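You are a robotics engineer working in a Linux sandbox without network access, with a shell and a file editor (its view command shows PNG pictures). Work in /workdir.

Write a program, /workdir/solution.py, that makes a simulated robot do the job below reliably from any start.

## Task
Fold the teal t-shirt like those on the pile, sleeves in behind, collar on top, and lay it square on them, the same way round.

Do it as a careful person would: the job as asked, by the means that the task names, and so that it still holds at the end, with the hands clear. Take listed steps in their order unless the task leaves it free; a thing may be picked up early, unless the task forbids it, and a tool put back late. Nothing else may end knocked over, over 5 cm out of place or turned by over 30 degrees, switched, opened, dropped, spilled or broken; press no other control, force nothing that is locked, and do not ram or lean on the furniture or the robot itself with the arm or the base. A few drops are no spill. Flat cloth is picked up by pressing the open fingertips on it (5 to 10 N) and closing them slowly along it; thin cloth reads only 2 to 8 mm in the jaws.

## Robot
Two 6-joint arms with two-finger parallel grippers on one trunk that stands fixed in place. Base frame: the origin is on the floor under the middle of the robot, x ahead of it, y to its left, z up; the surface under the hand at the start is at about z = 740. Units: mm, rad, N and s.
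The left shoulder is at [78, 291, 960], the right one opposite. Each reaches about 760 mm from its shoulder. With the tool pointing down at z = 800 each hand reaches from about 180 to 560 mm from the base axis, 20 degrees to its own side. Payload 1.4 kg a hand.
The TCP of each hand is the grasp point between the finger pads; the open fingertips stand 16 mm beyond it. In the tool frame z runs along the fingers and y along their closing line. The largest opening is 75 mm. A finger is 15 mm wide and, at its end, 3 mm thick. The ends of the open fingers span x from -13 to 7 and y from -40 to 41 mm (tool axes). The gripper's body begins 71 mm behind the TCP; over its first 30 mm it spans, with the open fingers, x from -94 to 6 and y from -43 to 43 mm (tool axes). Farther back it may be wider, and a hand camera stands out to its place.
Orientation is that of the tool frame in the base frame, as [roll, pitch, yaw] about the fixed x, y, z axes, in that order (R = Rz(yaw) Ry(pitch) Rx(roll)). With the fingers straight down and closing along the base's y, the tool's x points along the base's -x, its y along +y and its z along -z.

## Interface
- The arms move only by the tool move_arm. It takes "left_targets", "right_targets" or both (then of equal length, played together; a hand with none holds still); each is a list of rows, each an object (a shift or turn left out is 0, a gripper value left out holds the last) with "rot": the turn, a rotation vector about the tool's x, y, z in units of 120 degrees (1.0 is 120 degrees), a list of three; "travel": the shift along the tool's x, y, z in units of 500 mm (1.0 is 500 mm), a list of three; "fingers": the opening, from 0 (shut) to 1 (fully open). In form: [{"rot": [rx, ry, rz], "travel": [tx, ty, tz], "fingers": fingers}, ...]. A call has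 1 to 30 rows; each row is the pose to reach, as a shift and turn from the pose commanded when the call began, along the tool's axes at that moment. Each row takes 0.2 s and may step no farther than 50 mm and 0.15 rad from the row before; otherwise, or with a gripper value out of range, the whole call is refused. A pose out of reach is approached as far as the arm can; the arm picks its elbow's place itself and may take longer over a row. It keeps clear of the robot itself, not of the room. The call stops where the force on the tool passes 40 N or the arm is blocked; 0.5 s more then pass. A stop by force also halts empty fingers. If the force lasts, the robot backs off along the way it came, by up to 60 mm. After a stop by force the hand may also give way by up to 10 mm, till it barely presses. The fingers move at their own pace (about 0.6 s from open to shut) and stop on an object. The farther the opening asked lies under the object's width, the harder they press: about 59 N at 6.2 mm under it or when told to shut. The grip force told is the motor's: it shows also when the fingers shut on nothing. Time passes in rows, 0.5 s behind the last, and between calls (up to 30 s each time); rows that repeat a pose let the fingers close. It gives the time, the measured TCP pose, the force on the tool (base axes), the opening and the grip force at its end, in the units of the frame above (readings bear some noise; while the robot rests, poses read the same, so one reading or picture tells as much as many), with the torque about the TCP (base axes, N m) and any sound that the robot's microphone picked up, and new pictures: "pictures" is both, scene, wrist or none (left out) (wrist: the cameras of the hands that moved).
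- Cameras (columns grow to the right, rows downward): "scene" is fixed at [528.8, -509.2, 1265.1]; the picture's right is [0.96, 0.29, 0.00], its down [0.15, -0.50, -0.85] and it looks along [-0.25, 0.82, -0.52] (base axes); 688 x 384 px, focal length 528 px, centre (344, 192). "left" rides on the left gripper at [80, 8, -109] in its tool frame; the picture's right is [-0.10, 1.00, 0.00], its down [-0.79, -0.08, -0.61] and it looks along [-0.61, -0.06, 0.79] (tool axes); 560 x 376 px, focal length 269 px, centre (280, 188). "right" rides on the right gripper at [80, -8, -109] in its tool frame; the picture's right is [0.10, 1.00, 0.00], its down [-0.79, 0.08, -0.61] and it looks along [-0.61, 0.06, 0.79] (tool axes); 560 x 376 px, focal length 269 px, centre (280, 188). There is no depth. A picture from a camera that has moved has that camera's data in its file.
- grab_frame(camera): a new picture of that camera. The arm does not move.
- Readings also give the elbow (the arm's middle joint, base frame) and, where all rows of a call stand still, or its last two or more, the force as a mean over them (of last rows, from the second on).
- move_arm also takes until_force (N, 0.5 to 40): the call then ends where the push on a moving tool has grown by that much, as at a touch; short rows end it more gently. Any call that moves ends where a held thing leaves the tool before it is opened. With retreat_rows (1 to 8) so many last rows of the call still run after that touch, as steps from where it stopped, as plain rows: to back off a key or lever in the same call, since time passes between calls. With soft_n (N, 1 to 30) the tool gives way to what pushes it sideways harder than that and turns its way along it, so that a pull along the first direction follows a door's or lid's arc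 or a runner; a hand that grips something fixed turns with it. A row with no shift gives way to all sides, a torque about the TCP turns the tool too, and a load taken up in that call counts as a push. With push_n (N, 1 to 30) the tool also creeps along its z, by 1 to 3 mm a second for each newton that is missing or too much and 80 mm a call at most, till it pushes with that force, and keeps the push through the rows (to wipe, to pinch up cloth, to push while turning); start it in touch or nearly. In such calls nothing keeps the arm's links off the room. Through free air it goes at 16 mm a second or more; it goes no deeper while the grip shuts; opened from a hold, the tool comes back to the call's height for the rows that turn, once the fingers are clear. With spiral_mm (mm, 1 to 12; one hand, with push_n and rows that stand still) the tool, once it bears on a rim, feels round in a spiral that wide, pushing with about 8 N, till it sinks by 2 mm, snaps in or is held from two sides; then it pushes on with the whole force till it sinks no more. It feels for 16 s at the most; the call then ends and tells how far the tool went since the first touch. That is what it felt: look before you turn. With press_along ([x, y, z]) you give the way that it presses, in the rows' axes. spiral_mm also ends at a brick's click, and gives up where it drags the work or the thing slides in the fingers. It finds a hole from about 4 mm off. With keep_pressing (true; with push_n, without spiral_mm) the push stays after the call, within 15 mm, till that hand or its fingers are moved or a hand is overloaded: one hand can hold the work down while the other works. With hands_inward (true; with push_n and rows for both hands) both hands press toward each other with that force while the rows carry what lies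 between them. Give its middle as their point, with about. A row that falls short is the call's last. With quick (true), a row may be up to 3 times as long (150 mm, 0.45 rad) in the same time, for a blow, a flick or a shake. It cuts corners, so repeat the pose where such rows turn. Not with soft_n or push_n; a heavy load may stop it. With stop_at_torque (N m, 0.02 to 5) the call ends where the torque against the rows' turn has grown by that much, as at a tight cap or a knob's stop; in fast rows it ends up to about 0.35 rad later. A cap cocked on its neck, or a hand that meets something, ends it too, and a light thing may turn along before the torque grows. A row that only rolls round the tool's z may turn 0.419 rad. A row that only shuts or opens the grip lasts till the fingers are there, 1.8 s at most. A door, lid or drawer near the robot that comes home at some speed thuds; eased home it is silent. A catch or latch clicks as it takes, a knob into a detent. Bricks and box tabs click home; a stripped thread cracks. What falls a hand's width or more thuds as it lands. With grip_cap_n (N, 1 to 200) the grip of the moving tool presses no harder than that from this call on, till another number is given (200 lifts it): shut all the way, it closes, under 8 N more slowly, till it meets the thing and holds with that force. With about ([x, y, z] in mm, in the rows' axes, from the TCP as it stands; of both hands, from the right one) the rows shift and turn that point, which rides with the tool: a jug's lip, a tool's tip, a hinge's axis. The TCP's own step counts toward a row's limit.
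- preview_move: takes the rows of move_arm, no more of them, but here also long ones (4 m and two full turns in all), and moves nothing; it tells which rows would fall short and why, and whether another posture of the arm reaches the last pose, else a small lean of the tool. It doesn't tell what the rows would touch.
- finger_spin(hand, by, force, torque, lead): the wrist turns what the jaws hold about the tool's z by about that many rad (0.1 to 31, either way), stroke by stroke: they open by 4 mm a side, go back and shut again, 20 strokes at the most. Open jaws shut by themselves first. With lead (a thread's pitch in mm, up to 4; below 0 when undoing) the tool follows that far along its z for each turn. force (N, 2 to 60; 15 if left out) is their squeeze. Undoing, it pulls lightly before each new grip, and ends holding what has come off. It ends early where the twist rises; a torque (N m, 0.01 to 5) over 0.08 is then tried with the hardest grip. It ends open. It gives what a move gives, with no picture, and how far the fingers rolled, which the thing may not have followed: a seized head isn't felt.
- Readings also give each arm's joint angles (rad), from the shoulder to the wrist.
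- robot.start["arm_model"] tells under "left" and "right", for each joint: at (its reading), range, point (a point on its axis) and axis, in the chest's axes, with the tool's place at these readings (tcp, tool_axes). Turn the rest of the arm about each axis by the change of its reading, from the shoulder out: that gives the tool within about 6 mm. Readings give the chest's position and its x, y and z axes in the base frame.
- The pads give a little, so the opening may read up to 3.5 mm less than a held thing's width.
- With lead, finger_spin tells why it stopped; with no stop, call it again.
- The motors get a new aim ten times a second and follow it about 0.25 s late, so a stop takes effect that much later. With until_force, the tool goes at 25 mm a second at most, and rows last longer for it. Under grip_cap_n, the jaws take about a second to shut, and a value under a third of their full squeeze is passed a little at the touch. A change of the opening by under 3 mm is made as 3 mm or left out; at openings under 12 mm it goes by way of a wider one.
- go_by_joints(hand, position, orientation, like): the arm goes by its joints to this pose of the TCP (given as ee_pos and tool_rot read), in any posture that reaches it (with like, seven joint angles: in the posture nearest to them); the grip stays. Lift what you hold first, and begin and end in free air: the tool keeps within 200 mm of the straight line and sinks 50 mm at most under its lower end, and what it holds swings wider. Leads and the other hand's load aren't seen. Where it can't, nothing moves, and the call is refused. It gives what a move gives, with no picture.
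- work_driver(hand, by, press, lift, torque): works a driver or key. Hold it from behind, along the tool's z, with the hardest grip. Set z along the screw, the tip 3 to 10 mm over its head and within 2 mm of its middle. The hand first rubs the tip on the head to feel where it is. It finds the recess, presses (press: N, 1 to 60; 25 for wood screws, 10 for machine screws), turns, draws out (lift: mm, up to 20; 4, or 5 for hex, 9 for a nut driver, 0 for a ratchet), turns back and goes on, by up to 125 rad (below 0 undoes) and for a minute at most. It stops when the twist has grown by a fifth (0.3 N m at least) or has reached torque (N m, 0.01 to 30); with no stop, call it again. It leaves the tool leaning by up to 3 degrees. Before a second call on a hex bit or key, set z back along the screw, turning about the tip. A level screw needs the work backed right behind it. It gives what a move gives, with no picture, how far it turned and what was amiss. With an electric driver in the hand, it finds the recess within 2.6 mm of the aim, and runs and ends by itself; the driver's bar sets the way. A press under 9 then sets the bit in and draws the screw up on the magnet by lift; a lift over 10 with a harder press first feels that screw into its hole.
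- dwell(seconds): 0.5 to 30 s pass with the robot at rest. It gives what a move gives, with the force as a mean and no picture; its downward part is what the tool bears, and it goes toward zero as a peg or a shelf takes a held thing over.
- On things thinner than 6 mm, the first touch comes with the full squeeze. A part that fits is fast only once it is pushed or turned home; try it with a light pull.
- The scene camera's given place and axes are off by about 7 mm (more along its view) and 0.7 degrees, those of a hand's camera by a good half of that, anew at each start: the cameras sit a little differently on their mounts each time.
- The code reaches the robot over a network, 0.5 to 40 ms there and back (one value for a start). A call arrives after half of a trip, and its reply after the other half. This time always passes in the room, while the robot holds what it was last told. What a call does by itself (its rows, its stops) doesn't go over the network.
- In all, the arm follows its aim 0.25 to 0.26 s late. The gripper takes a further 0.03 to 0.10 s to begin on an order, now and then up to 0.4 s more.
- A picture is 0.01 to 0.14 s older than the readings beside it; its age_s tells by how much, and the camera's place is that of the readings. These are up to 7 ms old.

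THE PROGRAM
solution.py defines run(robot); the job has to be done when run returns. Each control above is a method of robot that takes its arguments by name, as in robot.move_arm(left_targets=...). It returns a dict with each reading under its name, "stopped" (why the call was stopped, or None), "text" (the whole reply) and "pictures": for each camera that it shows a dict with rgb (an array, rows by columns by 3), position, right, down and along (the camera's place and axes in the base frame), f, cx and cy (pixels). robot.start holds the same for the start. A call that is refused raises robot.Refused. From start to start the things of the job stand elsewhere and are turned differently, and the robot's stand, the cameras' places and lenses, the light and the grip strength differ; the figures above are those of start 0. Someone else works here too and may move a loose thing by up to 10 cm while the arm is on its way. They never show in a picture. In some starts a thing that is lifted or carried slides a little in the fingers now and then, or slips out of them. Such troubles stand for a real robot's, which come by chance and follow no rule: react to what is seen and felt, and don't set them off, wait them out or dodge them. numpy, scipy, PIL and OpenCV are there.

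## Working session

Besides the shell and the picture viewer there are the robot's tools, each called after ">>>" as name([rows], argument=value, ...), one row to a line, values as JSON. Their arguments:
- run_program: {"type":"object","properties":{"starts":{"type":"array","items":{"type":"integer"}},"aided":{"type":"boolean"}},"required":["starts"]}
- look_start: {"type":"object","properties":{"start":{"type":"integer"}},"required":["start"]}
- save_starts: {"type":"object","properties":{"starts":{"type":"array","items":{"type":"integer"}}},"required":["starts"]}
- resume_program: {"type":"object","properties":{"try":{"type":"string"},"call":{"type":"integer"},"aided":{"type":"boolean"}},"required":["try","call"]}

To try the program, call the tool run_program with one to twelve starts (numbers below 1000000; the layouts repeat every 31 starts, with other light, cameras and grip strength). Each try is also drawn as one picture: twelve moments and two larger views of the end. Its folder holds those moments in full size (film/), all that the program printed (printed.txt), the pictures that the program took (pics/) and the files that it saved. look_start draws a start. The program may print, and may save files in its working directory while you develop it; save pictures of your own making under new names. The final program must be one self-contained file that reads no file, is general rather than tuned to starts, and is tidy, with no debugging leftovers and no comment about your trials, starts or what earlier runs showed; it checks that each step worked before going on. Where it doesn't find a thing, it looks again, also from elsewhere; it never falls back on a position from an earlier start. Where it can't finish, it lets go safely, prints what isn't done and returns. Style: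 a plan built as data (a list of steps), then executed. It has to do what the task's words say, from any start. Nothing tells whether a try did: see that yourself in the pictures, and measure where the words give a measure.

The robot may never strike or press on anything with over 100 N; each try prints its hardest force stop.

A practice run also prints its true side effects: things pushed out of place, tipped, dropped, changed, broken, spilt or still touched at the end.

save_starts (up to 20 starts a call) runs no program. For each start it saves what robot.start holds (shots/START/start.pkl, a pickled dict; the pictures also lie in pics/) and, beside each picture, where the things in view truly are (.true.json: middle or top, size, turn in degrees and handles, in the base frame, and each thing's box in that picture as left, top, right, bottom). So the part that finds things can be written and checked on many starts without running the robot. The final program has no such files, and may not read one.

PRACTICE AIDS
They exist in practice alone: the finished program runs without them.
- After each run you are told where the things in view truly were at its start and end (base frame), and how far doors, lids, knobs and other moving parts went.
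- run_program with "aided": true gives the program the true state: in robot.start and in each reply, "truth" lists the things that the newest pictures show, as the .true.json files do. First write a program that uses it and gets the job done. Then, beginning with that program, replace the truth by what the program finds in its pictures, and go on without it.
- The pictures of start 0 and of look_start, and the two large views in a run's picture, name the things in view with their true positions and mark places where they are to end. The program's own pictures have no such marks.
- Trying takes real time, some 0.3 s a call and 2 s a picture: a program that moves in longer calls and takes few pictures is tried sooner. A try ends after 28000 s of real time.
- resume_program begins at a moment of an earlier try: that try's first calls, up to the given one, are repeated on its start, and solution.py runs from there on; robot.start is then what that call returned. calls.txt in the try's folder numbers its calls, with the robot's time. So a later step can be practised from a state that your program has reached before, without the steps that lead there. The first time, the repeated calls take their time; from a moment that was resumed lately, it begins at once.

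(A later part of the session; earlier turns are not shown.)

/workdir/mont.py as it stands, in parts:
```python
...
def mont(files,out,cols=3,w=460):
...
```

```bash
cd /workdir && cat lib0.py col.py lib1.py
```

```text
import time, pickle
import numpy as np
import cv2
from scipy.spatial.transform import Rotation as Rot
HANDS=('left','right')
_log=open('log.txt','w')
def print(*a): _log.write(' '.join(str(x) for x in a)+'\n');_log.flush()
BASE={'left':np.array([60.,300]),'right':np.array([60.,-300])}
def ori(yaw,tilt=0,roll=0):
    # yaw: heading; tilt: fingers lean toward heading; roll>0: fingers lean to the left of heading
    return (Rot.from_euler('z',yaw,degrees=True)*Rot.from_euler('x',roll,degrees=True)*Rot.from_euler('y',-tilt,degrees=True)).as_matrix()@np.diag([-1.,1,-1])
def joints(h,p,R):
    W=np.asarray(p)-44*R[:,0]-166.4*R[:,2];d=W[:2]-BASE[h];r=np.hypot(*d);e=np.r_[d/r,0];n=np.array([-e[1],e[0],0])
    z=R[:,2];pitch=np.arctan2(z@e,z[2])%(2*np.pi);side=np.arcsin(z@n)
    a=r-20-74*np.sin(pitch);b=W[2]-960-74*np.cos(pitch);L=np.hypot(a,b)
    c=np.clip((L*L-264**2-252.2**2)/(2*264*252.2),-1,1);el=np.arccos(c)
    q2=np.arctan2(a,b)-np.arctan2(252.2*np.sin(el),264+252.2*np.cos(el));q4=el+.24;q5=pitch-q2-q4
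    x0=e*np.cos(pitch)-np.array([0,0,1])*np.sin(pitch);q7=np.arctan2(np.cross(x0,R[:,0])@z,x0@R[:,0])
    return L,q2,q4,q5,side,q7
def margin(h,p,R):
    L,q2,q4,q5,side,q7=joints(h,p,R)
    return min((516-L)/200,3.05-q4,1.536-abs(q5),1.53-abs(side),2.06-abs(q7),q2+1.5)
def unit(a): return np.array([np.cos(np.radians(a)),np.sin(np.radians(a)),0])
def tip2tcp(tip,R): return np.asarray(tip,float)-16*R[:,2]+3*R[:,0]
class Bot:
    def __init__(s,robot):
        s.r=robot;s.n=0;s.last=robot.start;s.sync();s.t0=time.time()
    def sync(s,hands=HANDS):
        if not hasattr(s,'cmd'): s.cmd={}
        for h in hands: s.cmd[h]=s.pose(h)
    def pose(s,h):
        return np.array(s.last[h+'_ee_pos'],float),Rot.from_euler('xyz',s.last[h+'_tool_rot']).as_matrix()
    def tip(s,h):
        p,R=s.pose(h);return p+16*R[:,2]-3*R[:,0]
    def shirt(s):
        for t in s.last.get('truth',[]):
            if 'own_corners' in t: return t
    def show(s,tag):
        l=s.last
        print(tag,'call',s.n,'t=%.1f real %.0f'%(l['clock'],time.time()-s.t0),l['stopped'] or '')
        for h in HANDS:
            print('   ',h[0],'tip',s.tip(h).round(0),'err',(s.pose(h)[0]-s.cmd[h][0]).round(0),np.degrees(Rot.from_matrix(s.pose(h)[1]@s.cmd[h][1].T).as_rotvec()).round(0),'F',np.round(l[h+'_wrist_force']),'gap',l[h+'_finger_gap'],l[h+'_grip_force'])
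        for c,p in (l.get('pictures') or {}).items(): cv2.imwrite('%s_%s.jpg'%(tag,c),p['rgb'][...,::-1])
        t=s.shirt()
        if t and l.get('pictures'): print('    own',np.array(t['own_corners'],int).tolist(),'neck',t['neck'],'top',t['top_z'],t['lies_open'],{k:v for k,v in t.items() if k not in('name','centre','corners','own_corners','neck','top_z','lies_open')} or '')
    def rows(s,h,poses,fing=None):
        p0,R0=s.cmd[h];out=[]
        for i,(p,R) in enumerate(poses):
            row={'travel':(R0.T@(p-p0)/500).tolist(),'rot':(Rot.from_matrix(R0.T@R).as_rotvec()/np.radians(120)).tolist()}
            if fing is not None: row['fingers']=float(fing[i] if np.ndim(fing) else fing)
            out.append(row)
        return out
    def path(s,keys,step=40,fing=None,hold=0,**kw):
        # keys: list of {hand:(tip,R)}
        hs=list(keys[0]);path={h:[] for h in hs};cur={h:s.cmd[h] for h in hs}
        for tg in keys:
            n=1;dl={}
            for h,(p,R) in tg.items():
                p0,R0=cur[h];R=R0 if R is None else R
                dl[h]=(tip2tcp(p,R)-p0,Rot.from_matrix(R0.T@R).as_rotvec())
                n=max(n,int(np.ceil(np.linalg.norm(dl[h][0])/step)),int(np.ceil(np.linalg.norm(dl[h][1])/.145)))
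            for h,(d,w) in dl.items():
                path[h]+=[(cur[h][0]+d*i/n,cur[h][1]@Rot.from_rotvec(w*i/n).as_matrix()) for i in range(1,n+1)];cur[h]=path[h][-1]
        for h in hs:
            path[h]+=[path[h][-1]]*hold
            m=[margin(h,*x) for x in path[h]]
            if min(m)<0: print('UNREACHABLE',h,np.round(m,2))
        return s.play(path,fing,**kw)
    def go(s,tg,**kw): return s.path([tg],**kw)
    def play(s,path,fing=None,**kw):
        n=len(next(iter(path.values())))
        for a in range(0,n,30):
            k=dict(kw)
            if a+30<n: k.pop('pictures',None)
            f=fing if fing is None or not np.ndim(fing) else fing[a:a+30]
            s.n+=1;s.last=s.r.move_arm(**{h+'_targets':s.rows(h,p[a:a+30],f) for h,p in path.items()},**k)
            for h,p in path.items(): s.cmd[h]=p[a:a+30][-1]
            x=[l for l in s.last['text'].split('\n') if not l.startswith(('clock','left_','right_','chest','left joints','right joints','stops so far'))]
            if x: print('NOTE',x)
            if s.last['stopped'] or any('commanded pose is now' in l or 'out of reach' in l for l in x): s.sync(path);break
        return s.last
    def pinch(s,h,n=7,**kw):
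        R=s.cmd[h][1]
        s.play({h:[s.cmd[h]]*6},fing=[s.last[h+'_finger_gap']/75]*4+[0,0],push_n=n,press_along=(R.T@[0,0,-1.]).tolist(),**kw)
        s.cmd[h]=(np.r_[s.cmd[h][0][:2],s.pose(h)[0][2]-5],R)
def frame(t):
    c=np.array(t['own_corners']);o=(c[0]+c[1])/2;d=np.array(t['neck'])-o;a=np.degrees(np.arctan2(d[1],d[0]));o[2]=740
    return o,a
def best(h,tip,yaw,t0=0,r0=0,wt=1,wr=1,m=.1):
    c=sorted(((wt*(t-t0)**2+wr*(r-r0)**2,t,r) for t in range(-50,76,5) for r in range(-75,76,5)))
    for _,t,r in c:
        R=ori(yaw,t,r)
        if margin(h,tip2tcp(tip,R),R)>m: return np.array(tip,float),R
    print('NO POSE',h,tip,yaw)
    return np.array(tip,float),ori(yaw,t0,r0)
IDS={529: 0, 820: 1, 178: 2, 420: 3, 619: 4, 211: 5, 120: 6, 734: 7, 722: 8, 678: 9, 599: 10, -103: 11, 330: 12, 749: 13, 118: 14, 660: 15, 796: 16, 716: 17, 522: 18, 754: 19, 167: 20, 486: 21, 729: 22, 452: 23, 180: 24, 548: 25, 818: 26, 744: 27, 394: 28, 720: 29, 797: 30}
Z=np.array([0,0,1.])
def sid(robot): return IDS.get(round(robot.start.get('pictures',{}).get('scene',{'position':[0]})['position'][0]),-1)

def settle(b,tg,**kw):
    # one correction by the measured error
    for h in tg: b.cmd[h]=b.pose(h)
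    return b.go(tg,**kw)
def pinch2(b,hs,n=7,**kw):
    al=np.mean([b.cmd[h][1].T@[0,0,-1.] for h in hs],0);g=b.last[hs[0]+'_finger_gap']/75
    b.play({h:[b.cmd[h]]*8 for h in hs},fing=[g]*6+[0,0],push_n=n,press_along=(al/np.linalg.norm(al)).tolist(),**kw)
    for h in hs: b.cmd[h]=(np.r_[b.cmd[h][0][:2],b.pose(h)[0][2]-12],b.cmd[h][1])
def look(b,tag,fing=1,**kw):
    b.go({'left':([330,230,1010],ori(-10,8)),'right':([330,-60,1010],ori(10,8))},step=48,fing=fing,hold=1,pictures='both');b.show(tag);b.sync()

def pinch3(b,tg,op=.55,depth=18,shut=None,**kw):
    """tg: hand->(tip on the surface,R); hands already near"""
    b.go({h:(p+22*Z,R) for h,(p,R) in tg.items()},fing=op,step=45,hold=1)
    for h in tg:
        e=b.pose(h)[0]-b.cmd[h][0];b.cmd[h]=(b.cmd[h][0]+[e[0]*.7,e[1]*.7,0],b.cmd[h][1])
    b.go({h:(p-depth*Z,R) for h,(p,R) in tg.items()},fing=op,step=14,hold=1);b.show('press')
    b.play({h:[b.cmd[h]] for h in tg},fing=0,**(shut or {}),**kw);b.show('pinch')

def aim(h,pos,at,row=110):
    pos=np.array(pos,float);at=np.array(at,float);d=at-pos;yaw=np.degrees(np.arctan2(d[1],d[0]));bst=None
    for t in range(-10,100,3):
        R=ori(yaw,t);c=tip2tcp(pos,R)+R@[80,0,-109];e=at-c
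        r=188+269*(e@(R@[-.79,0,-.61]))/max(1,e@(R@[-.61,0,.79]))
        if margin(h,tip2tcp(pos,R),R)>.05 and (bst is None or abs(r-row)<bst[0]): bst=(abs(r-row),R)
    return pos,bst[1]
def cur(b,h): return (b.cmd[h][0]+16*b.cmd[h][1][:,2]-3*b.cmd[h][1][:,0],None)
def release(b,tg,op=.3,up=70):
    b.play({h:[b.cmd[h]] for h in tg},fing=op)
    b.go({h:(cur(b,h)[0]-25*b.cmd[h][1][:,2]+(up-25)*Z,None) for h in tg},step=35)
def snap(b,tag,cams=('left','right','scene')):
    for c in cams:
        b.last=b.r.grab_frame(camera=c);b.n+=1
        cv2.imwrite('%s_%s.jpg'%(tag,c),b.last['pictures'][c]['rgb'][...,::-1])
from scipy.optimize import least_squares
SPH=np.array([[0,-4,37,1,22],[0,-4,-37,1,22],[0,-81,52,-60,26],[0,-81,-52,-60,26],[0,-1,59,-54,19],[0,-1,-59,-54,19],[0,-43,0,-155,43],[0,90,0,-121,21],[1,-3,0,-9,46],[1,-66,0,-4,49],[1,-2,0,-69,61],[2,-8,0,221,55],[2,-24,0,163,46],[2,-51,0,25,93],[3,3,0,172,55]],float)
def spheres(h,p,R):
    L,q2,q4,q5,side,q7=joints(h,p,R)
    W=p-44*R[:,0]-166.4*R[:,2];d=W[:2]-BASE[h];e=np.r_[d/np.hypot(*d),0];n=np.array([-e[1],e[0],0])
    def fr(o,a): return np.array([e*np.cos(a)-Z*np.sin(a),n,e*np.sin(a)+Z*np.cos(a),o]).T
    S=np.r_[BASE[h],960]+20*e;up=fr(S,q2)
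    F=np.array([np.c_[R,p],fr(W,q2+q4+q5),fr(S+264*up[:,2],q2+q4-.24),up])
    c=np.einsum('kij,kj->ki',F[SPH[:,0].astype(int)],np.c_[SPH[:,1:4],np.ones(len(SPH))])
    return c,np.array([(516-L),200*(3.05-q4),200*(1.536-abs(q5)),200*(1.53-abs(side)),200*(2.06-abs(q7)),200*(q2+1.5)])
def gaps(poses):
    out=[];cs=[]
    for h,(p,R) in poses.items():
        c,ik=spheres(h,p,R);cs.append(c);c=c[:11]
        q=np.c_[c[:,0]-154,c[:,2]-854,abs(c[:,1])-427];beam=np.linalg.norm(np.maximum(q,0),axis=1)+np.minimum(q.max(1),0)
        col=np.linalg.norm([c[:,0]-44,abs(c[:,1])-300,np.maximum(c[:,2]-968,0)],axis=0)-63
        out+=[ik.min(),(np.minimum(beam,col)-SPH[:11,4]).min(),(c[2:,2]-SPH[2:11,4]).min()-700]
    if len(cs)==2: out.append((np.linalg.norm(cs[0][:,None]-cs[1],axis=-1)-SPH[:,4]-SPH[:,4,None]+21).min()-10)
    return np.array(out)
def solve(want,w=(2,1,1),need=15,x0=None):
    """want: hand->(tip,yaw,tilt,roll)"""
    hs=list(want);a0=np.array([want[h][1:4] for h in hs],float).ravel();W=np.tile(w,len(hs)) if len(w)==3 else np.array(w)
    def P(x):
        Rs=[ori(*x[3*i:3*i+3]) for i in range(len(hs))];return {h:(tip2tcp(want[h][0],R),R) for h,R in zip(hs,Rs)}
    r=least_squares(lambda x:np.r_[W*(x-a0)/10,np.minimum(gaps(P(x))-need,0)],a0 if x0 is None else x0,diff_step=None,x_scale=10,xtol=1e-3,ftol=1e-3,max_nfev=40)
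    return r.x,gaps(P(r.x))
def ang(d): return np.degrees(np.arctan2(d[1],d[0]))
def angles(R):
    y,r,t=Rot.from_matrix(R@np.diag([-1.,1,-1])).as_euler('ZXY',degrees=True);return np.array([y,-t,r])
def state(b,h):
    p,R=b.cmd[h];return np.r_[p+16*R[:,2]-3*R[:,0],angles(R)]
def topose(x):
    R=ori(*x[3:]);return tip2tcp(x[:3],R),R
def fit(want,fixed,free,x0=None,need=15):
    hs=list(want);a0=np.concatenate([want[h] for h in hs]).astype(float);idx=np.array([6*i+j for i in range(len(hs)) for j in range(0 if free else 3,6)])
    W=np.tile([.03,.03,.03,.2,.1,.1],len(hs))[idx]
    def full(d):
        x=a0.copy();x[idx]+=d;return x
    def G(d):
        x=full(d);return gaps({**fixed,**{h:topose(x[6*i:6*i+6]) for i,h in enumerate(hs)}})
    d=np.zeros(len(idx))
    if G(d).min()<need:
        d=least_squares(lambda d:np.r_[W*(d-5),np.minimum(G(d-5)-need,0)],(d if x0 is None else x0)+5,xtol=1e-3,ftol=1e-3,max_nfev=30).x-5
    x=full(d);return {h:x[6*i:6*i+6] for i,h in enumerate(hs)},d,G(d)
def mv(b,keys,step=25,free=False,hold=0,tag=None,**kw):
    if isinstance(keys,dict): keys=[keys]
    hs=list(keys[0]);fixed={h:b.cmd[h] for h in HANDS if h not in hs}
    cur={h:state(b,h) for h in hs};path={h:[b.cmd[h]] for h in hs};d=None;worst=99
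    for k in keys:
        k={h:np.r_[k[h][0],k[h][1:]] if len(k[h])==4 else np.array(k[h],float) for h in hs}
        k=fit(k,fixed,free)[0]
        n=int(np.ceil(max(max(np.linalg.norm((k[h]-cur[h])[:3])/step,np.linalg.norm((k[h]-cur[h])[3:])/7.5) for h in hs)+1e-6))
        for i in range(1,n+1):
            x,d,g=fit({h:cur[h]+(k[h]-cur[h])*i/n for h in hs},fixed,free,d)
            if g.min()<worst: worst=g.min();wg=np.r_[g,np.concatenate(list(x.values()))]
            P={h:topose(x[h]) for h in hs};D={h:(P[h][0]-path[h][-1][0],Rot.from_matrix(path[h][-1][1].T@P[h][1]).as_rotvec()) for h in hs}
            m=max(1,int(np.ceil(max(max(np.linalg.norm(a)/49,np.linalg.norm(w)/.148) for a,w in D.values()))))
            for h in hs:
                p0,R0=path[h][-1];path[h]+=[(p0+D[h][0]*j/m,R0@Rot.from_rotvec(D[h][1]*j/m).as_matrix()) for j in range(1,m+1)]
        cur=k
    if worst<5: print('TIGHT',tag,wg.round())
    r=b.play({h:p[1:]+[p[-1]]*hold for h,p in path.items()},**kw)
    if tag: b.show(tag);print('    ',{h:state(b,h).round().tolist() for h in hs})
    return r
def up(k,z): return {h:(np.asarray(v[0])+z*Z,*v[1:]) for h,v in k.items()}
def pinch(b,k,op=.55,depth=18,tag='pinch'):
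    k=fit({h:np.r_[np.asarray(v[0])-depth*Z,v[1:]] for h,v in k.items()},{h:b.cmd[h] for h in HANDS if h not in k},False)[0]
    k={h:(v[:3]+depth*Z,*v[3:]) for h,v in k.items()}
    mv(b,up(k,110),45,free=True,fing=op)
    mv(b,up(k,22),40,fing=op,hold=1)
    for h in k:
        e=b.pose(h)[0]-b.cmd[h][0];b.cmd[h]=(b.cmd[h][0]+[e[0]*.7,e[1]*.7,0],b.cmd[h][1])
    mv(b,up(k,-depth),14,fing=op,hold=1)
    b.play({h:[b.cmd[h]] for h in k},fing=0,pictures='both');b.show(tag)
def letgo(b,hs,op=.3,back=30,z=90):
    b.play({h:[b.cmd[h]] for h in hs},fing=op)
    k={h:state(b,h)+np.r_[-back*b.cmd[h][1][:,2],0,0,0] for h in hs}
    mv(b,k,20);mv(b,{h:v+[0,0,z,0,0,0] for h,v in k.items()},40,free=True)
def view(b,tag,l=(400,150,1000),r=(400,-150,1000)):
    mv(b,{'left':(l,-10,12,0),'right':(r,10,12,0)},48,free=True,fing=1,hold=1,pictures='both',tag=tag);b.sync()
def aimed(at,yaw,dist=300,H=400):
    t=np.degrees(np.arctan2(dist,H))-19;R=ori(yaw,t);c=np.r_[at[0],at[1],740+H]-dist*unit(yaw)
    return (c-R@[83,0,-125],yaw,t,0)
def see(b,tag,at,yl=-60,yr=60,dist=300,H=380):
    mv(b,{'left':aimed(at,yl,dist,H),'right':aimed(at,yr,dist,H)},48,free=True,fing=1,hold=1,pictures='both',tag=tag);b.sync()
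```

```bash
cd /workdir && cat f14.py f16.py f18.py e23.py e11.py
```

```text
UH,US,V=30,392,92
def loc(o,a,u,v=0,z=0): return np.r_[o[:2],740.+z]+u*unit(a)+v*unit(a+90)
def prepull(b,o,a):
    d=o[0]-225
    if d<25: return
    k=lambda x,z,e=0:{'left':(loc(o,a,28,110+e,z)-x*unit(a*.6),a,0,0),'right':(loc(o,a,28,-110-e,z)-x*unit(a*.6),a,0,0)}
    k2=lambda x,z,e=0:{h:(v[0],a+(-60 if h=='left' else 60),0,0) for h,v in k(x,z,e).items()}
    pinch(b,k(0,0),op=.45,tag='Ppinch')
    mv(b,[k(5,20,8),k(d,20,8),k(d+5,6,8)],20,fing=0,hold=1,pictures='both',tag='Ppull')
    letgo(b,HANDS);see(b,'P',loc(o,a,200),-30,30)
def side(b,s,o,a,o2,a2,tag):
    far,near=('left','right') if s>0 else ('right','left')
    def ln(i,z,r=0,e=3,k=0):
        oo=o+(o2-o)*k;aa=a+(a2-a)*k
        return {far:(loc(oo,aa,US+e,s*(V-i),z),aa,tf,-s*r),near:(loc(oo,aa,UH-e,s*(V-i),z),aa,-8,-s*r*.5)}
    tf=20;tf=fit({h:np.r_[v[0],v[1:]] for h,v in ln(0,-18).items()},{},False)[0][far][4];print('tf',tf)
    pinch(b,ln(0,0,0,0),tag=tag+'pinch')
    mv(b,[ln(15,70),ln(70,150),ln(150,190)],30,hold=2,fing=0,pictures='both',tag=tag+'up')
    mv(b,[ln(150,160,12),ln(60,75,25),ln(10,40,25),ln(0,30,25,k=1),ln(-15,8,25,k=1)],22,hold=1,fing=0,pictures='both',tag=tag+'down')
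    letgo(b,HANDS);see(b,tag,loc(o2,a2,220))
def half(b,o,a,h=235,ins=50,roll=60,op=.8,U=216):
    def ln(x,z,v,r=roll,aa=a):
        c=loc(o,a,U+x,0,z);w=v*unit(aa+90)
        return {'left':(c+w,aa,0,-r),'right':(c-w,aa,0,r)}
    dz,dv=37.5*op*np.sin(np.radians(roll)),37.5*op*np.cos(np.radians(roll))
    E=96
    mv(b,ln(0,130,E+30),45,free=True,fing=op)
    mv(b,[ln(0,dz+15,E+25-dv),ln(0,dz-8,E+18-dv)],20,fing=op,hold=1,tag='H0')
    v=E-ins-dv+12
    mv(b,ln(0,dz-8,v),10,fing=op,hold=1,pictures='both',tag='H1')
    mv(b,ln(0,dz,v),10,fing=0,hold=4,pictures='both',tag='H2')
    v+=10
    mv(b,[ln(0,120,v,75),ln(20,h,v,80),ln(120,h+5,v,80)],25,fing=0,hold=2,pictures='both',tag='Hup')
    mv(b,[ln(115,h-25,v,80),ln(-20,90,v,72),ln(-90,40,v,62),ln(-110,25,v,58)],22,fing=0,hold=1,pictures='both',tag='Hdown')
    letgo(b,HANDS,.2,70);see(b,'H',loc(o,a,U))
def shirtframe(b,s):
    t=b.shirt();c=np.array(t['own_corners']);h,sl=(c[1],c[2]) if s>0 else (c[0],c[3])
    a=ang(sl-h)+s*13.9;o=h+s*166.5*unit(a+90);o[2]=740;print('frame',o,a);return o,a
def strip(b):
    o,a=frame(b.shirt());prepull(b,o,a)
    o,a=frame(b.shirt());ys=[loc(o,a,u)[1] for u in (UH,US)];s=1 if sum(ys)<0 else -1
    o2=np.array([np.clip(o[0],215,235),s*max(0,max(s*y for y in ys)),740]);print('first',s,o,a,o2)
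    side(b,s,o,a,o2,0,'A')
    o,a=shirtframe(b,s);side(b,-s,o,a,o,a,'B')
    t=b.shirt();n=np.array(t['neck']);c=np.array(t['own_corners']);a=ang(n-(c[0]+c[1])/2)
    return n-434*unit(a),a
def stripframe(b):
    t=b.shirt();n=np.array(t['neck']);c=np.array(t['own_corners']);a=ang(n-(c[0]+c[1])/2);return n-434*unit(a),a
def pair(o,a,u,v,z,roll=45,pitch=0,tilt=0):
    out={}
    for h,s in (('left',1),('right',-1)):
        R=Rot.from_euler('ZYX',[a,-pitch,-s*roll],degrees=True).as_matrix()@ori(0,tilt)
        out[h]=(loc(o,a,u,s*v,z),*angles(R))
    return out
def clamp2(b,o,a,u,tag,E=94,ins=32,roll=45,op=.7,tilt=0,dp=8):
    dz,dv=37.5*op*np.sin(np.radians(roll)),37.5*op*np.cos(np.radians(roll))
    k=lambda v,z:pair(o,a,u,v-dv,z+dz,roll,0,tilt)
    mv(b,k(E+40,100),45,free=True,fing=op)
    mv(b,[k(E+25,15),k(E+20,-dp)],20,fing=op,hold=1,tag=tag+'0')
    mv(b,k(E-ins,-dp),10,fing=op,hold=1,pictures='both',tag=tag+'1')
    mv(b,pair(o,a,u,E-ins,6,roll,0,tilt),8,fing=0,hold=3,pictures='both',tag=tag+'2')
    return E-ins
def unclamp(b,o,a,u,v,z,tilt=0,roll=45,op=.3):
    b.play({h:[b.cmd[h]] for h in HANDS},fing=op)
    mv(b,[pair(o,a,u,v+45,z+8,roll,0,tilt),pair(o,a,u,v+70,z+30,roll,0,tilt)],15)
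    mv(b,pair(o,a,u,v+80,z+120,roll-15,0,tilt),45,free=True)
def tuck(b,o,a,U=125):
    v=clamp2(b,o,a,U,'T')+6
    P=lambda x,z,r=55:pair(o,a,U+x,v,z,r)
    mv(b,[P(5,50,50),P(45,110),P(100,U+20)],25,fing=0,hold=1,pictures='both',tag='Tup')
    mv(b,[P(100,U-5),P(55,80),P(5,35,50),P(-12,22,45)],20,fing=0,hold=1,pictures='both',tag='Tdown')
    unclamp(b,o,a,U-12,v,22);see(b,'T',loc(o,a,250))
def roll(b,o,a,U=125,S=402,F=215):
    v=clamp2(b,o,a,S,'R',tilt=20)+8
    def arc(c,L,ths): return [pair(o,a,c+L*np.cos(np.radians(t)),v,max(30,10+L*np.sin(np.radians(t))),55,min(t*.6,40),20*(1-t/90)) for t in ths]
    c=U-12;L=S-U;d=F-U
    mv(b,arc(c,L*.95,(10,30,50,70,90)),30,fing=0,hold=1,pictures='both',tag='Rup')
    mv(b,arc(c-d-10,(L-d)*.95,(90,)),25,fing=0,hold=1,pictures='both',tag='Rnear')
    mv(b,arc(c-d,(L-d)*.97,(70,50,30,15)),25,fing=0,hold=1,pictures='both',tag='Rfar')
    e=c-d+(L-d)*.97
    mv(b,pair(o,a,e,v,25,45,0,10),15,fing=0,hold=1,pictures='both',tag='Rdown')
    unclamp(b,o,a,e,v,25,10);see(b,'R',loc(o,a,c-d+110))
def mir(o,a,u,v,z,T=35,r=0):
    return {'left':(loc(o,a,u,v,z),a-90,T,r),'right':(loc(o,a,u,-v,z),a+90,T,-r)}
def tuck(b,o,a,U=140,v=70):
    pinch(b,mir(o,a,U,v,0),op=.55,depth=15,tag='Tpinch')
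    P=lambda x,z,r=0:mir(o,a,U+x,v+4,z,35,r)
    mv(b,[P(8,50),P(50,110),P(U-20,U+8)],25,fing=0,hold=2,pictures='both',tag='Tup')
    mv(b,[P(U-20,U-15,5),P(55,80,20),P(5,35,30),P(-15,14,30)],20,fing=0,hold=1,pictures='both',tag='Tdown')
    letgo(b,HANDS);see(b,'T',loc(o,a,280))
def roll(b,o,a,U=140,F=232,v=68):
    pinch(b,mir(o,a,F,v,0),op=.5,depth=10,tag='Rpinch')
    P=lambda x,z,r=0:mir(o,a,x,v+4,z,35,r);d=F-U
    mv(b,[P(F-10,50),P(U+25,d),P(U,d+5,5)],25,fing=0,hold=1,pictures='both',tag='Rup')
    mv(b,[P(U-d/2,d/2+25,20),P(U-d+5,35,30),P(U-d-10,14,30)],20,fing=0,hold=1,pictures='both',tag='Rdown')
    letgo(b,HANDS);see(b,'R',loc(o,a,U-d+110))
def run(robot):
    b=Bot(robot);o,a=stripframe(b);print(o,a);U=208;v=68
    pinch(b,mir(o,a,U,v,0),op=.55,depth=15,tag='Tpinch')
    P=lambda x,z,r=0:mir(o,a,U+x,v+4,z,35,r)
    mv(b,[P(8,50),P(30,95),P(75,138),P(135,160)],30,fing=0,hold=1,pictures='both',tag='Tup')
    mv(b,[P(-25,165,10),P(-65,142,15)],35,fing=0,pictures='both',tag='Tmid')
    mv(b,[P(-105,90,20),P(-128,40,30),P(-140,14,30)],25,fing=0,hold=1,pictures='both',tag='Tdown')
    letgo(b,HANDS);see(b,'T',loc(o,a,180))
def clamp(b,h,edge,a,roll=45,op=.8,ins=35,tilt=10,s=1):
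    # edge point on table; a: heading; cloth lies to side s (1 = left of heading)
    w=s*unit(a+90);R=ori(a,tilt,s*roll);off=R[:,1]*op*37.5*(1 if R[2,1]>0 else -1)
    k=lambda x,z:{h:(edge+x*w+z*Z+off,a,tilt,s*roll)}
    mv(b,k(-25,90),45,free=True,fing=op);mv(b,[k(-25,15),k(-20,-8)],20,fing=op,hold=1,tag='c0')
    mv(b,k(ins,-8),12,fing=op,hold=1,pictures='both',tag='c1')
    mv(b,{h:(edge+ins*w+10*Z,a,tilt,s*roll)},8,fing=0,hold=3,pictures='both',tag='c2')
    return edge+ins*w
def run(robot):
    b=Bot(robot);a=25
    mv(b,{'left':([600,250,860],-100,50,0)},48,free=True,fing=1)
    p=clamp(b,'right',np.array([515,-118,740.]),a+5);w=unit(a+90)
    for i,z in enumerate((50,80,110)):
        mv(b,{'right':(p+z*Z-15*(i+1)*w,a+5,10,55)},15,fing=0,hold=1,pictures='both',tag='l%d'%i);snap(b,'l%d'%i,['left'])
    mv(b,{'right':([430,-330,740+95],10,0,55)},20,fing=0,hold=1,pictures='both',tag='m0')
    mv(b,{'left':([430,50,950],-90,50,0)},48,free=True,fing=1,pictures='both',tag='m0')
    mv(b,{'right':([400,-420,740+85],0,0,55)},20,fing=0,hold=1,pictures='both',tag='m1');snap(b,'m1',['left'])
    mv(b,{'right':([385,-530,740+58],0,0,55)},20,fing=0,hold=1,pictures='both',tag='m2');snap(b,'m2',['left'])
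    letgo(b,['right'],.5,50);view(b,'end',(400,0,1000),(420,-420,1020))
```

```bash
cd /workdir && cat v0.py v2.py v3.py v4.py e24.py; cat lg.sh tp.sh m2.py top.py; ls runs | tr '\n' ' '
```

```text
import pickle,json,numpy as np,cv2
from scipy.spatial.transform import Rotation as Rot
from scipy.optimize import least_squares
def edges(rgb):
    im=cv2.GaussianBlur(rgb.astype('f4'),(0,0),1.);R,G,B=im.transpose(2,0,1);d=(G+B)/2-R;t=2*d/(R+G+B+15)
    teal=(t>.2)&(G>.8*B)&(B>.7*G);wood=(t<-.14)&(G>1.08*B)&(R>G)
    cs=cv2.findContours((d>0).astype('u1'),cv2.RETR_LIST,cv2.CHAIN_APPROX_NONE)[0]
    cs=[c[:,0] for c in cs if len(c)>40]
    if not cs: return np.zeros((0,2)),np.zeros((0,2))
    p=np.vstack(cs);H,W=d.shape;p=p[(p[:,0]>4)&(p[:,0]<W-5)&(p[:,1]>4)&(p[:,1]<H-5)]
    gy,gx=np.gradient(d);g=np.c_[gx[p[:,1],p[:,0]],gy[p[:,1],p[:,0]]];m=np.linalg.norm(g,axis=1)+1e-6;n=g/m[:,None]
    at=lambda M,q:M[np.rint(q[:,1]).astype(int),np.rint(q[:,0]).astype(int)]
    ok=at(teal,p+4*n)&at(wood,p-4*n)&(m>2)
    q=p-n*np.clip(at(d,p)/m,0,1.5)[:,None]
    return q[ok]+.5,n[ok]
def camT(c): return np.array(c['position'],float),Rot.from_matrix(np.array([c['right'],c['down'],c['along']]).T).as_matrix()
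def rays(c,q): return np.c_[(q-[c['cx'],c['cy']])/c['f'],np.ones(len(q))]
def ground(p,R,r,z=743):
    d=r@R.T;s=(z-p[2])/np.minimum(d[:,2],-1e-3);return p[:2]+s[:,None]*d[:,:2],s
def tframe(t):
    c=np.array(t['own_corners'])[:,:2];m=np.array([[0,166.4],[0,-166.4],[347.5,-252.4],[347.5,252.4]])
    a=c-c.mean(0);b=m-m.mean(0);th=np.arctan2((b[:,0]*a[:,1]-b[:,1]*a[:,0]).sum(),(a*b).sum())
    return c.mean(0)-r2(th)@m.mean(0),th
def r2(a): return np.array([[np.cos(a),-np.sin(a)],[np.sin(a),np.cos(a)]])
HALF=np.array([(0,0),(0,166.5),(130,166.5),(262,166.5),(246,208),(335,256),(375,195),(405,135),(430,75),(447,55),(438,35),(434,0)],float)
def full(H): return np.vstack([H,H[-2:0:-1]*[1,-1]])
def sdist(U,poly):
    A=poly;E=np.roll(poly,-1,0)-A;L=(E*E).sum(1);D=U[:,None]-A;t=np.clip((D*E).sum(2)/L,0,1);V=D-t[...,None]*E
    k=(V*V).sum(2).argmin(1);i=np.arange(len(U));N=np.c_[-E[:,1],E[:,0]]/np.sqrt(L)[:,None]
    v=V[i,k];return np.linalg.norm(v,axis=1)*np.sign((v*N[k]).sum(1)),N[k],k,t[i,k]
def fitcam(c,o,a,poly,r=None,sp=12,x0=None):
    p,R=camT(c)
    if r is None: r=rays(c,edges(c['rgb'])[0])[::2]
    def U(x): 
        P,s=ground(p+x[:3],Rot.from_rotvec(np.radians(x[3:])).as_matrix()@R,r);return (P-o)@r2(a),s
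    x=np.zeros(6) if x0 is None else x0
    for sc in (40,15,5,2) if x0 is None else (2,):
        u,s=U(x);d=sdist(u,poly)[0];ok=(abs(d)<max(3*sc,8))&(s<900)
        if ok.sum()<30: return None
        w=(300/s[ok])**1.5
        def f(x):
            d=sdist(U(x)[0][ok],poly)[0]*w;return np.r_[d/np.sqrt(1+(d/sc)**2)*(1/sc*2)*.25,x[:3]/sp,x[3:]/5]
        res=least_squares(f,x,max_nfev=25);x=res.x
    u,s=U(x);d=sdist(u,poly)[0];ok=(abs(d)<8)&(s<900)
    return x,u[ok],s[ok],np.sqrt(np.diag(np.linalg.inv(res.jac.T@res.jac))),r
from v0 import *
H=np.array([(0,0),(0,166.2),(260.5,165.8),(245.3,203),(333,259.3),(343,250),(398.5,152),(433,66),(446,53),(437.5,41),(432,20),(430.5,0)],float)
S={s:pickle.load(open(f'runs/034_start{s}/data.pkl','rb')) for s in (0,8,10,11,15,20)}
_,F,OA=pickle.load(open('fit1.pkl','rb'));H[:,0]*=1.008;poly=full(H);I={}
for (s,i,h),f in F.items():
    c=S[s]['D'][i]['pictures'][h];o,a=OA[s];p,R=camT(c);x=f[0].copy();r=f[4]
    for it in range(4):
        R1=Rot.from_rotvec(np.radians(x[3:])).as_matrix()@R;P,sc=ground(p+x[:3],R1,r);U=(P-o)@r2(a);d,N,_,_=sdist(U,poly);n=N@r2(a).T;D=r@R1.T
        m=np.c_[n,-(n*D[:,:2]).sum(1)/D[:,2]];J=np.c_[m,np.radians(np.cross(sc[:,None]*D,m)),-N*U/100,-n,np.radians(N[:,0]*U[:,1]-N[:,1]*U[:,0])]
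        sg=np.hypot(.5*np.linalg.norm(m,axis=1)*sc/269,.6)*3;w=1/(sg**2*(1+(3*d/sg)**2/4))*(abs(d)<10)
        A=J.T@(J*w[:,None]);g=J.T@(w*d);x0=np.r_[x,np.zeros(5)];bvec=A@x0-g
        x=np.linalg.solve(A[:6,:6]+np.diag([1/144]*3+[1/25]*3),bvec[:6])
    I[s,i,h]=(A,bvec,x)
pickle.dump(I,open('fit2.pkl','wb'))
from v0 import *
S={s:pickle.load(open(f'runs/034_start{s}/data.pkl','rb')) for s in (0,8,10,11,15,20)}
I=pickle.load(open('fit2.pkl','rb'))
def chain(m,q):
    R=np.eye(3);t=np.zeros(3);out=[]
    for i in (0,1,3,4,5,6):
        a=np.array(m['axis'][i]);a=a/np.linalg.norm(a);p=np.array(m['point'][i]);out.append((R@a,R@p+t+[0,0,960]))
        Ri=Rot.from_rotvec(a*(q[i]-m['at'][i])).as_matrix();t=t+R@(p-Ri@p);R=R@Ri
    return out
def basis(s,i,h):
    x=S[s]['D'][i];p=np.array(x['pictures'][h]['position']);tcp=np.array(x[h+'_ee_pos']);R=Rot.from_euler('xyz',x[h+'_tool_rot']).as_matrix();ch=chain(S[s]['model'][h],x[h+'_joint angles'])
    rot=lambda w,c:np.r_[np.radians(np.cross(w,p-c)),w];tr=lambda v:np.r_[v,0,0,0];E=np.eye(3)
    B={'joint':([rot(*c) for c in ch],2),'mt':([tr(v) for v in R.T],4),'mr':([rot(v,p) for v in R.T],.5),'toolrot':([rot(v,tcp) for v in R.T],3),'worldrot':([rot(v,tcp) for v in E],3),
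       'baserot':([rot(v,ch[0][1]) for v in E],2),'shift':([tr(v) for v in E],6),'jrot':([rot(c[0],tcp) for c in ch],2)}
    g=lambda c,pts:sum(np.cross(P-c[1],[0,0,-1.])@c[0] for P in pts)/300
    B['grav']=([rot(*ch[k])*g(ch[k],[tcp-100*R[:,2]]) for k in range(1,5)]+[rot(*ch[1])*g(ch[1],[ch[2][1]])],2)
    B['lin']=([rot(v,tcp)*(tcp[k]-[420,0,950][k])/200 for v in E for k in range(3)],1)
    B['lint']=([tr(v)*(tcp[k]-[420,0,950][k])/200 for v in E for k in range(3)],4)
    return B
BS={k:basis(*k) for k in I}
def run(names,show=False):
    tot=0;n=0
    for s in S:
      for h in('left','right'):
        ks=[k for k in I if k[0]==s and k[2]==h];sg=np.concatenate([[BS[ks[0]][m][1]]*len(BS[ks[0]][m][0]) for m in names]+[[.5,.5,.7,.7,.1]]);A=np.diag(1/sg**2);b=np.zeros(len(sg));Ms=[]
        for k in ks:
            Bm=np.array([v for m in names for v in BS[k][m][0]]).T;M=np.zeros((11,len(sg)));M[:6,:-5]=Bm;M[6:,-5:]=np.eye(5);Ms.append(M);A+=M.T@I[k][0]@M;b+=M.T@I[k][1]
        z=np.linalg.solve(A,b);e=0
        for k,M in zip(ks,Ms):
            y=M@z;Ak,bk,x=I[k];g=(Ak@y-bk)[:6];e+=g@np.linalg.solve(Ak[:6,:6]+np.diag([.01]*3+[.04]*3),g)
        tot+=e;n+=len(ks)
        if show: print(s,h,'%.1f'%(e/len(ks)),z.round(1).tolist())
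    print(names,'chi2/pic %.1f'%(tot/n))
if __name__=='__main__':
    for nm in (['joint'],['worldrot','shift'],['toolrot'],['baserot','shift'],['jrot','shift'],['joint','grav'],['joint','worldrot'],['joint','toolrot'],['joint','baserot','shift'],['joint','grav','baserot','shift'],['joint','grav','worldrot','shift'],['worldrot','shift','lin','lint'],['joint','grav','baserot','shift','worldrot','toolrot','lin','lint']):
        run(nm+['mt','mr'])
from v3 import *
def run(names,show=False):
    E=[]
    for s in S:
      for h in('left','right'):
        ks=[k for k in I if k[0]==s and k[2]==h];sg=np.concatenate([[BS[ks[0]][m][1]]*len(BS[ks[0]][m][0]) for m in names]+[[.5,.5,.7,.7,.1]]);Ms=[]
        for k in ks:
            Bm=np.array([v for m in names for v in BS[k][m][0]]).T;M=np.zeros((11,len(sg)));M[:6,:-5]=Bm;M[6:,-5:]=np.eye(5);Ms.append(M)
        w=np.ones(len(ks))
        for it in range(12):
            A=np.diag(1/sg**2)+sum(x*M.T@I[k][0]@M for k,M,x in zip(ks,Ms,w));b=sum(x*M.T@I[k][1] for k,M,x in zip(ks,Ms,w));z=np.linalg.solve(A,b);e=[]
            for k,M in zip(ks,Ms):
                y=M@z;Ak,bk,x=I[k];g=(Ak@y-bk)[:6];e.append(g@np.linalg.solve(Ak[:6,:6]+np.diag([.01]*3+[.04]*3),g))
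            e=np.array(e);w=1/(1+e/15)
        E+=e.tolist()
        if show: print(s,h,'%.1f'%np.median(e),z.round(1).tolist(),*([e.round().astype(int).tolist()] if show>1 else []))
    print(names,'chi2 pct',np.percentile(E,[25,50,75,90]).round(1))
for nm in (['joint'],['worldrot','shift'],['jrot','shift'],['joint','grav'],['joint','worldrot'],['joint','toolrot'],['joint','baserot','shift'],['joint','grav','baserot','shift'],['joint','grav','worldrot','shift'],['worldrot','shift','lin','lint'],['joint','grav','baserot','shift','worldrot','toolrot','lin','lint']):
    run(nm+['mt','mr'])
run(['joint','grav','mt','mr'],2)
def run(robot):
    b=Bot(robot);o,a=frame(b.shirt());rg=np.random.default_rng(1);D=[];t=b.shirt()
    def rec(tag):
        D.append({'tag':tag,**{k:v for k,v in b.last.items() if k not in('text','truth')}})
    rec('start')
    def shot(k,tag):
        mv(b,k,48,free=True,fing=1,hold=1,pictures='both' if tag=='v0' else 'wrist');rec(tag)
    for i in range(14):
        k={}
        for h,s in (('left',1),('right',-1)):
            at=loc(o,a,rg.uniform(170,300),s*rg.uniform(-20,60));p=aimed(at,-s*rg.uniform(15,85),rg.uniform(150,300),rg.uniform(280,420))
            k[h]=(np.array([max(p[0][0],270),s*max(s*p[0][1],110),p[0][2]]),p[1],p[2],rg.uniform(-15,15))
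        shot(k,'v%d'%i)
        if i==0: k0=k
        if i in(4,9): shot(k0,'rep')
    for z in (170,70):
        shot({'left':([620,92,740+z],0,22,0),'right':([270,60,740+z],0,-8,0)},'A%d'%z)
    shot({'left':([500,200,960],0,10,0),'right':([400,-150,960],0,0,0)},'mid')
    for z in (170,70):
        shot({'right':([620,-92,740+z],0,22,0),'left':([270,-60,740+z],0,-8,0)},'B%d'%z)
    shot({'right':([500,-200,960],0,10,0),'left':([400,150,960],0,0,0)},'mid')
    for z in (170,70): shot(mir(np.array([220,0,740]),0,208,68,z),'M%d'%z)
    shot(k0,'rep')
    pickle.dump({'D':D,'shirt':t,'model':robot.start['arm_model']},open('data.pkl','wb'))
#!/bin/bash
# compact log: lg.sh RUNDIR
python3 - "$@" <<'P'
import sys,re,glob
for a in sys.argv[1:]:
  for d in sorted(glob.glob('/workdir/runs/'+a)):
    print('==',d.split('/')[-1]);o=''
    for l in open(d+'/log.txt'):
        l=l.rstrip()
        if l.lstrip().startswith("{'"): continue
        m=re.match(r'\s+([lr]) tip \[(.*?)\].*F \[(.*?)\] gap (\S+)',l)
        if m: o+=' | %s %s F%s g%s'%(m[1],','.join(m[2].replace('.','').split()),m[3].split()[-1].strip('.'),m[4]);continue
        m=re.match(r'\s+own (.*) neck (.*) top (\S+)',l)
        if m: o+=' | '+re.sub(r'\.0| ','',m[1]+'n'+m[2]+'t'+m[3]);continue
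        o+='\n'+re.sub(r' t=.*?real \d+','',l)[:110]
    print(o)
P
#!/bin/bash
# tp.sh cx cy z RUNDIR... : stacked top views
cd /workdir; python3 - "$@" <<'P'
import sys,glob,numpy as np
from top import *
cx,cy,z=map(float,sys.argv[1:4]);rows=[]
for a in sys.argv[4:]:
  for d in sorted(glob.glob('runs/'+a)):
    rows.append(np.hstack([top(sorted(glob.glob(f'{d}/pics/*_{c}.png'))[-1][:-4],cx,cy,z,190,1.0) for c in('scene','left','right')]))
if len(rows)>3:
    if len(rows)%2: rows.append(rows[0]*0)
    rows=[np.hstack(rows[i:i+2]) for i in range(0,len(rows),2)]
Image.fromarray(np.vstack(rows)).save('pics/m.png')
P
import sys,glob,os
from mont import mont
run,starts,cols,w=sys.argv[1],sys.argv[2].split(','),int(sys.argv[3]),int(sys.argv[4]);f=[]
for r in run.split(','):
  for s in starts:
    for d in glob.glob(f'/workdir/runs/{r}_*start{s}'):
      f+=[p for p in (d+'/'+x.replace(':','_')+'.jpg' for x in sys.argv[5:]) if os.path.exists(p)]
mont(f,'/workdir/pics/m.png',cols,w)
import sys,glob,numpy as np,cv2
from rect import *
def top(f,cx,cy,z=752,half=230,s=.85):
    c=load(f);o=ortho(c,z,(cx-half,cx+half),(cy-half,cy+half),s)
    for g in range(-1000,1000,50):
        r=int((cx+half-g)/s);k=int((cy+half-g)/s)
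        for q in range(-1000,1000,50):
            cv2.circle(o,(int((cy+half-q)/s),r),1,(255,255,0),-1)
    cv2.putText(o,f.split('/')[-3]+' '+f.split('/')[-1],(4,14),0,.45,(255,255,255),1);return o
if __name__=='__main__':
    d=sys.argv[1];cx,cy=float(sys.argv[2]),float(sys.argv[3]);z=float(sys.argv[4]) if len(sys.argv)>4 else 752
    r=[top(sorted(glob.glob(f'runs/{d}/pics/*_{c}.png'))[-1][:-4],cx,cy,z) for c in('scene','left','right')]
    Image.fromarray(np.hstack(r)).save('pics/m.png')
002_start1 004_start0 005_start0 005_start10 006_start10 007_start12 007_start16 007_start17 007_start30 008_start0 008_start15 008_start20 008_start23 009_start0 009_start18 009_start20 009_start23 010_start0 011_start10 011_start11 011_start12 011_start15 011_start20 011_start8 012_start0 012_start1 012_start2 012_start3 012_start5 012_start7 013_start0 014_start0 015_start0 016_start0 017_start20 018_start0 019_start0 019_start10 019_start11 019_start12 019_start15 019_start16 019_start20 019_start8 020_start16 021_start8 022_start16 023_start16 024_start16 025_start16 026_start16 027_start16 028_start16 029_start16 030_start8 031_start16 032_start11 033_start12 034_start0 034_start10 034_start11 034_start15 034_start20 034_start8 
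```

View /workdir/start0/pics/000_scene.png

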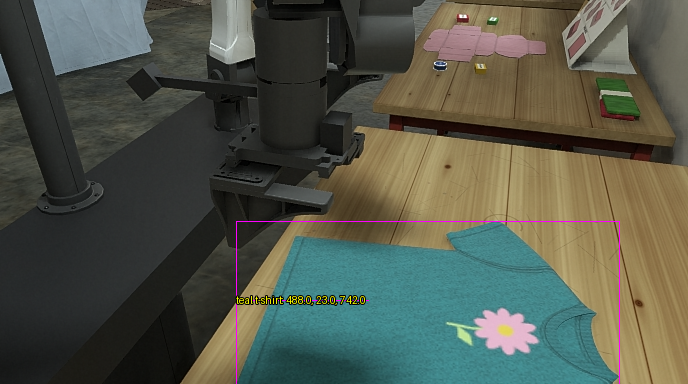

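```bash
cd /workdir && cat rect.py mont.py dry.py; ls runs/031_start16 runs/031_start16/pics | head -60; tail -5 runs/031_start16/calls.txt runs/033_start12/calls.txt runs/032_start11/calls.txt; ls runs/014_start0; cat shots/0/pics/*scene*.true.json | head -c 3000
```

```text
import json,pickle,numpy as np,cv2,sys
from PIL import Image
def proj(c,P):
    d=np.asarray(P,float)-np.array(c['position']);z=d@np.array(c['along'])
    return np.stack([c['cx']+c['f']*(d@np.array(c['right']))/z,c['cy']+c['f']*(d@np.array(c['down']))/z],-1),z
def ortho(c,z=742,x=(50,950),y=(-800,600),s=2):
    X,Y=np.meshgrid(np.arange(x[1],x[0],-s),np.arange(y[1],y[0],-s),indexing='ij')
    uv,d=proj(c,np.stack([X,Y,0*X+z],-1));uv[d<0]=-1
    return cv2.remap(c['rgb'],uv[...,0].astype('f4')-.5,uv[...,1].astype('f4')-.5,cv2.INTER_LINEAR)
def load(f):
    c=json.load(open(f+'.json'));c['rgb']=np.array(Image.open(f+'.png').convert('RGB'));return c
if __name__=='__main__':
    rows=[]
    for s in (4,16,17,27):
        d=pickle.load(open(f'shots/{s}/start.pkl','rb'))['pictures']
        t=json.load(open(f'shots/{s}/pics/000_scene.true.json'))['things']
        r=[]
        for c in ('scene','left','right'):
            o=ortho(d[c],s=2.8)
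            for p in t[0]['own_corners']+[t[0]['neck']]: cv2.circle(o,(int((600-p[1])/2.8),int((950-p[0])/2.8)),2,(255,0,0),-1)
            for p in ((60,300),(60,-300)): cv2.circle(o,(int((600-p[1])/2.8),int((950-p[0])/2.8)),int(530/2.8),(255,255,0),1)
            r.append(o)
        rows.append(np.hstack(r))
    Image.fromarray(np.vstack(rows)).save('pics/m.png')
import sys
from PIL import Image,ImageDraw
def mont(files,out,cols=3,w=460):
    ims=[]
    for f in files:
        i=Image.open(f).convert('RGB');h=int(w*376/560);i=i.resize((w,int(w*i.height/i.width)),Image.LANCZOS)
        c=Image.new('RGB',(w,max(h,i.height)));c.paste(i,(0,0));ImageDraw.Draw(c).text((3,3),f.split('/')[-1],fill=(255,255,0));ims.append(c)
    h=max(i.height for i in ims)
    o=Image.new('RGB',(w*cols,h*((len(ims)+cols-1)//cols)))
    for k,i in enumerate(ims): o.paste(i,(k%cols*w,k//cols*h))
    o.save(out)
if __name__=='__main__':
    mont(sys.argv[3:],'/workdir/pics/m.png',int(sys.argv[1]),int(sys.argv[2]))
import sys,pickle,json,numpy as np
exec(open('/workdir/solution.py').read())
class Fake:
    def __init__(s,n):
        s.start=pickle.load(open(f'/workdir/shots/{n}/start.pkl','rb'));s.start['truth']=json.load(open(f'/workdir/shots/{n}/pics/000_scene.true.json'))['things'];s.c=dict(s.start)
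    def move_arm(s,**k):
        s.c=dict(s.c);s.c['pictures']={}
        for h in HANDS:
            if h+'_targets' in k:
                r=k[h+'_targets'][-1];R=Rot.from_euler('xyz',s.c[h+'_tool_rot'])
                s.c[h+'_ee_pos']=s.c[h+'_ee_pos']+R.apply(np.array(r['travel'])*500);s.c[h+'_tool_rot']=(R*Rot.from_rotvec(np.array(r['rot'])*np.radians(120))).as_euler('xyz');n=len(k[h+'_targets'])
        s.c['clock']+=.2*n+.5
        return s.c
snap=lambda *a,**k:None
Bot.show=lambda s,t:print(t,round(s.last['clock'],1))
f=Fake(int(sys.argv[1]))
if len(sys.argv)>2:
    t=f.start['truth'][0];t['own_corners']=[[330,-150,742]]*4;t['neck']=[506,246,742.]
run(f)
runs/031_start16:
T_left.jpg
T_right.jpg
T_scene.jpg
Tdown_left.jpg
Tdown_right.jpg
Tdown_scene.jpg
Tmid_left.jpg
Tmid_right.jpg
Tmid_scene.jpg
Tpinch_left.jpg
Tpinch_right.jpg
Tpinch_scene.jpg
Tup_left.jpg
Tup_right.jpg
Tup_scene.jpg
calls.txt
film
film.png
log.txt
pics
printed.txt
solution.py

runs/031_start16/pics:
040_left.json
040_left.png
040_right.json
040_right.png
040_scene.json
040_scene.png
044_left.json
044_left.png
044_right.json
044_right.png
044_scene.json
044_scene.png
045_left.json
045_left.png
045_right.json
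045_right.png
045_scene.json
045_scene.png
046_left.json
046_left.png
046_right.json
046_right.png
046_scene.json
046_scene.png
047_left.json
047_left.png
047_right.json
047_right.png
047_scene.json
047_scene.png
051_left.json
051_left.png
051_right.json
051_right.png
051_scene.json
c1_right.jpg
c1_scene.jpg
c2_right.jpg
c2_scene.jpg
calls.txt
end_left.jpg
end_right.jpg
end_scene.jpg
film
film.png
l0_left.jpg
l0_right.jpg
l0_scene.jpg
l1_left.jpg
l1_right.jpg
l1_scene.jpg
l2_left.jpg
l2_right.jpg
l2_scene.jpg
log.txt
m0_left.jpg
m0_right.jpg
m0_scene.jpg
m1_left.jpg
m1_right.jpg
m1_scene.jpg
m2_left.jpg
m2_right.jpg
m2_scene.jpg
pics
printed.txt
solution.py
{"time_s": 0.0, "things": [{"name": "teal t-shirt", "centre": [488.0, 23.0, 742.0], "corners": [[236.0, 156.0, 742.0], [282.0, -174.0, 742.0], [637.0, -211.0, 743.0], [567.0, 289.0, 743.0]], "top_z": 749.0, "own_corners": [[236.0, 156.0, 742.0], [282.0, -174.0, 742.0], [637.0, -211.0, 743.0], [567.0, 289.0, 743.0]], "lies_open": 1.0, "neck": [689.0, 51.0, 742.0], "box": [236, 221, 619, 384]}, {"name": "folded teal t-shirt", "centre": [380.0, -452.0, 771.0], "size": [189.0, 229.0, 21.0], "yaw": -90.0, "tilt": 0, "foot_top_z": [761.0, 782.0]}, {"name": "folded teal t-shirt", "centre": [390.0, -449.0, 750.0], "size": [189.0, 229.0, 21.0], "yaw": -92.0, "tilt": 0, "foot_top_z": [738.0, 762.0]}]}tail: option used in invalid context -- 5
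```

```bash
cd /workdir && python3 - <<'P'
from mont import mont
import glob
f=['runs/014_start0/end_right.jpg','runs/014_start0/m2_scene.jpg','runs/031_start16/T_left.jpg','runs/031_start16/T_right.jpg','runs/033_start12/T_left.jpg','runs/033_start12/T_right.jpg']
mont(f,'pics/m.png',2,700)
P
```

```text
(no output)
```

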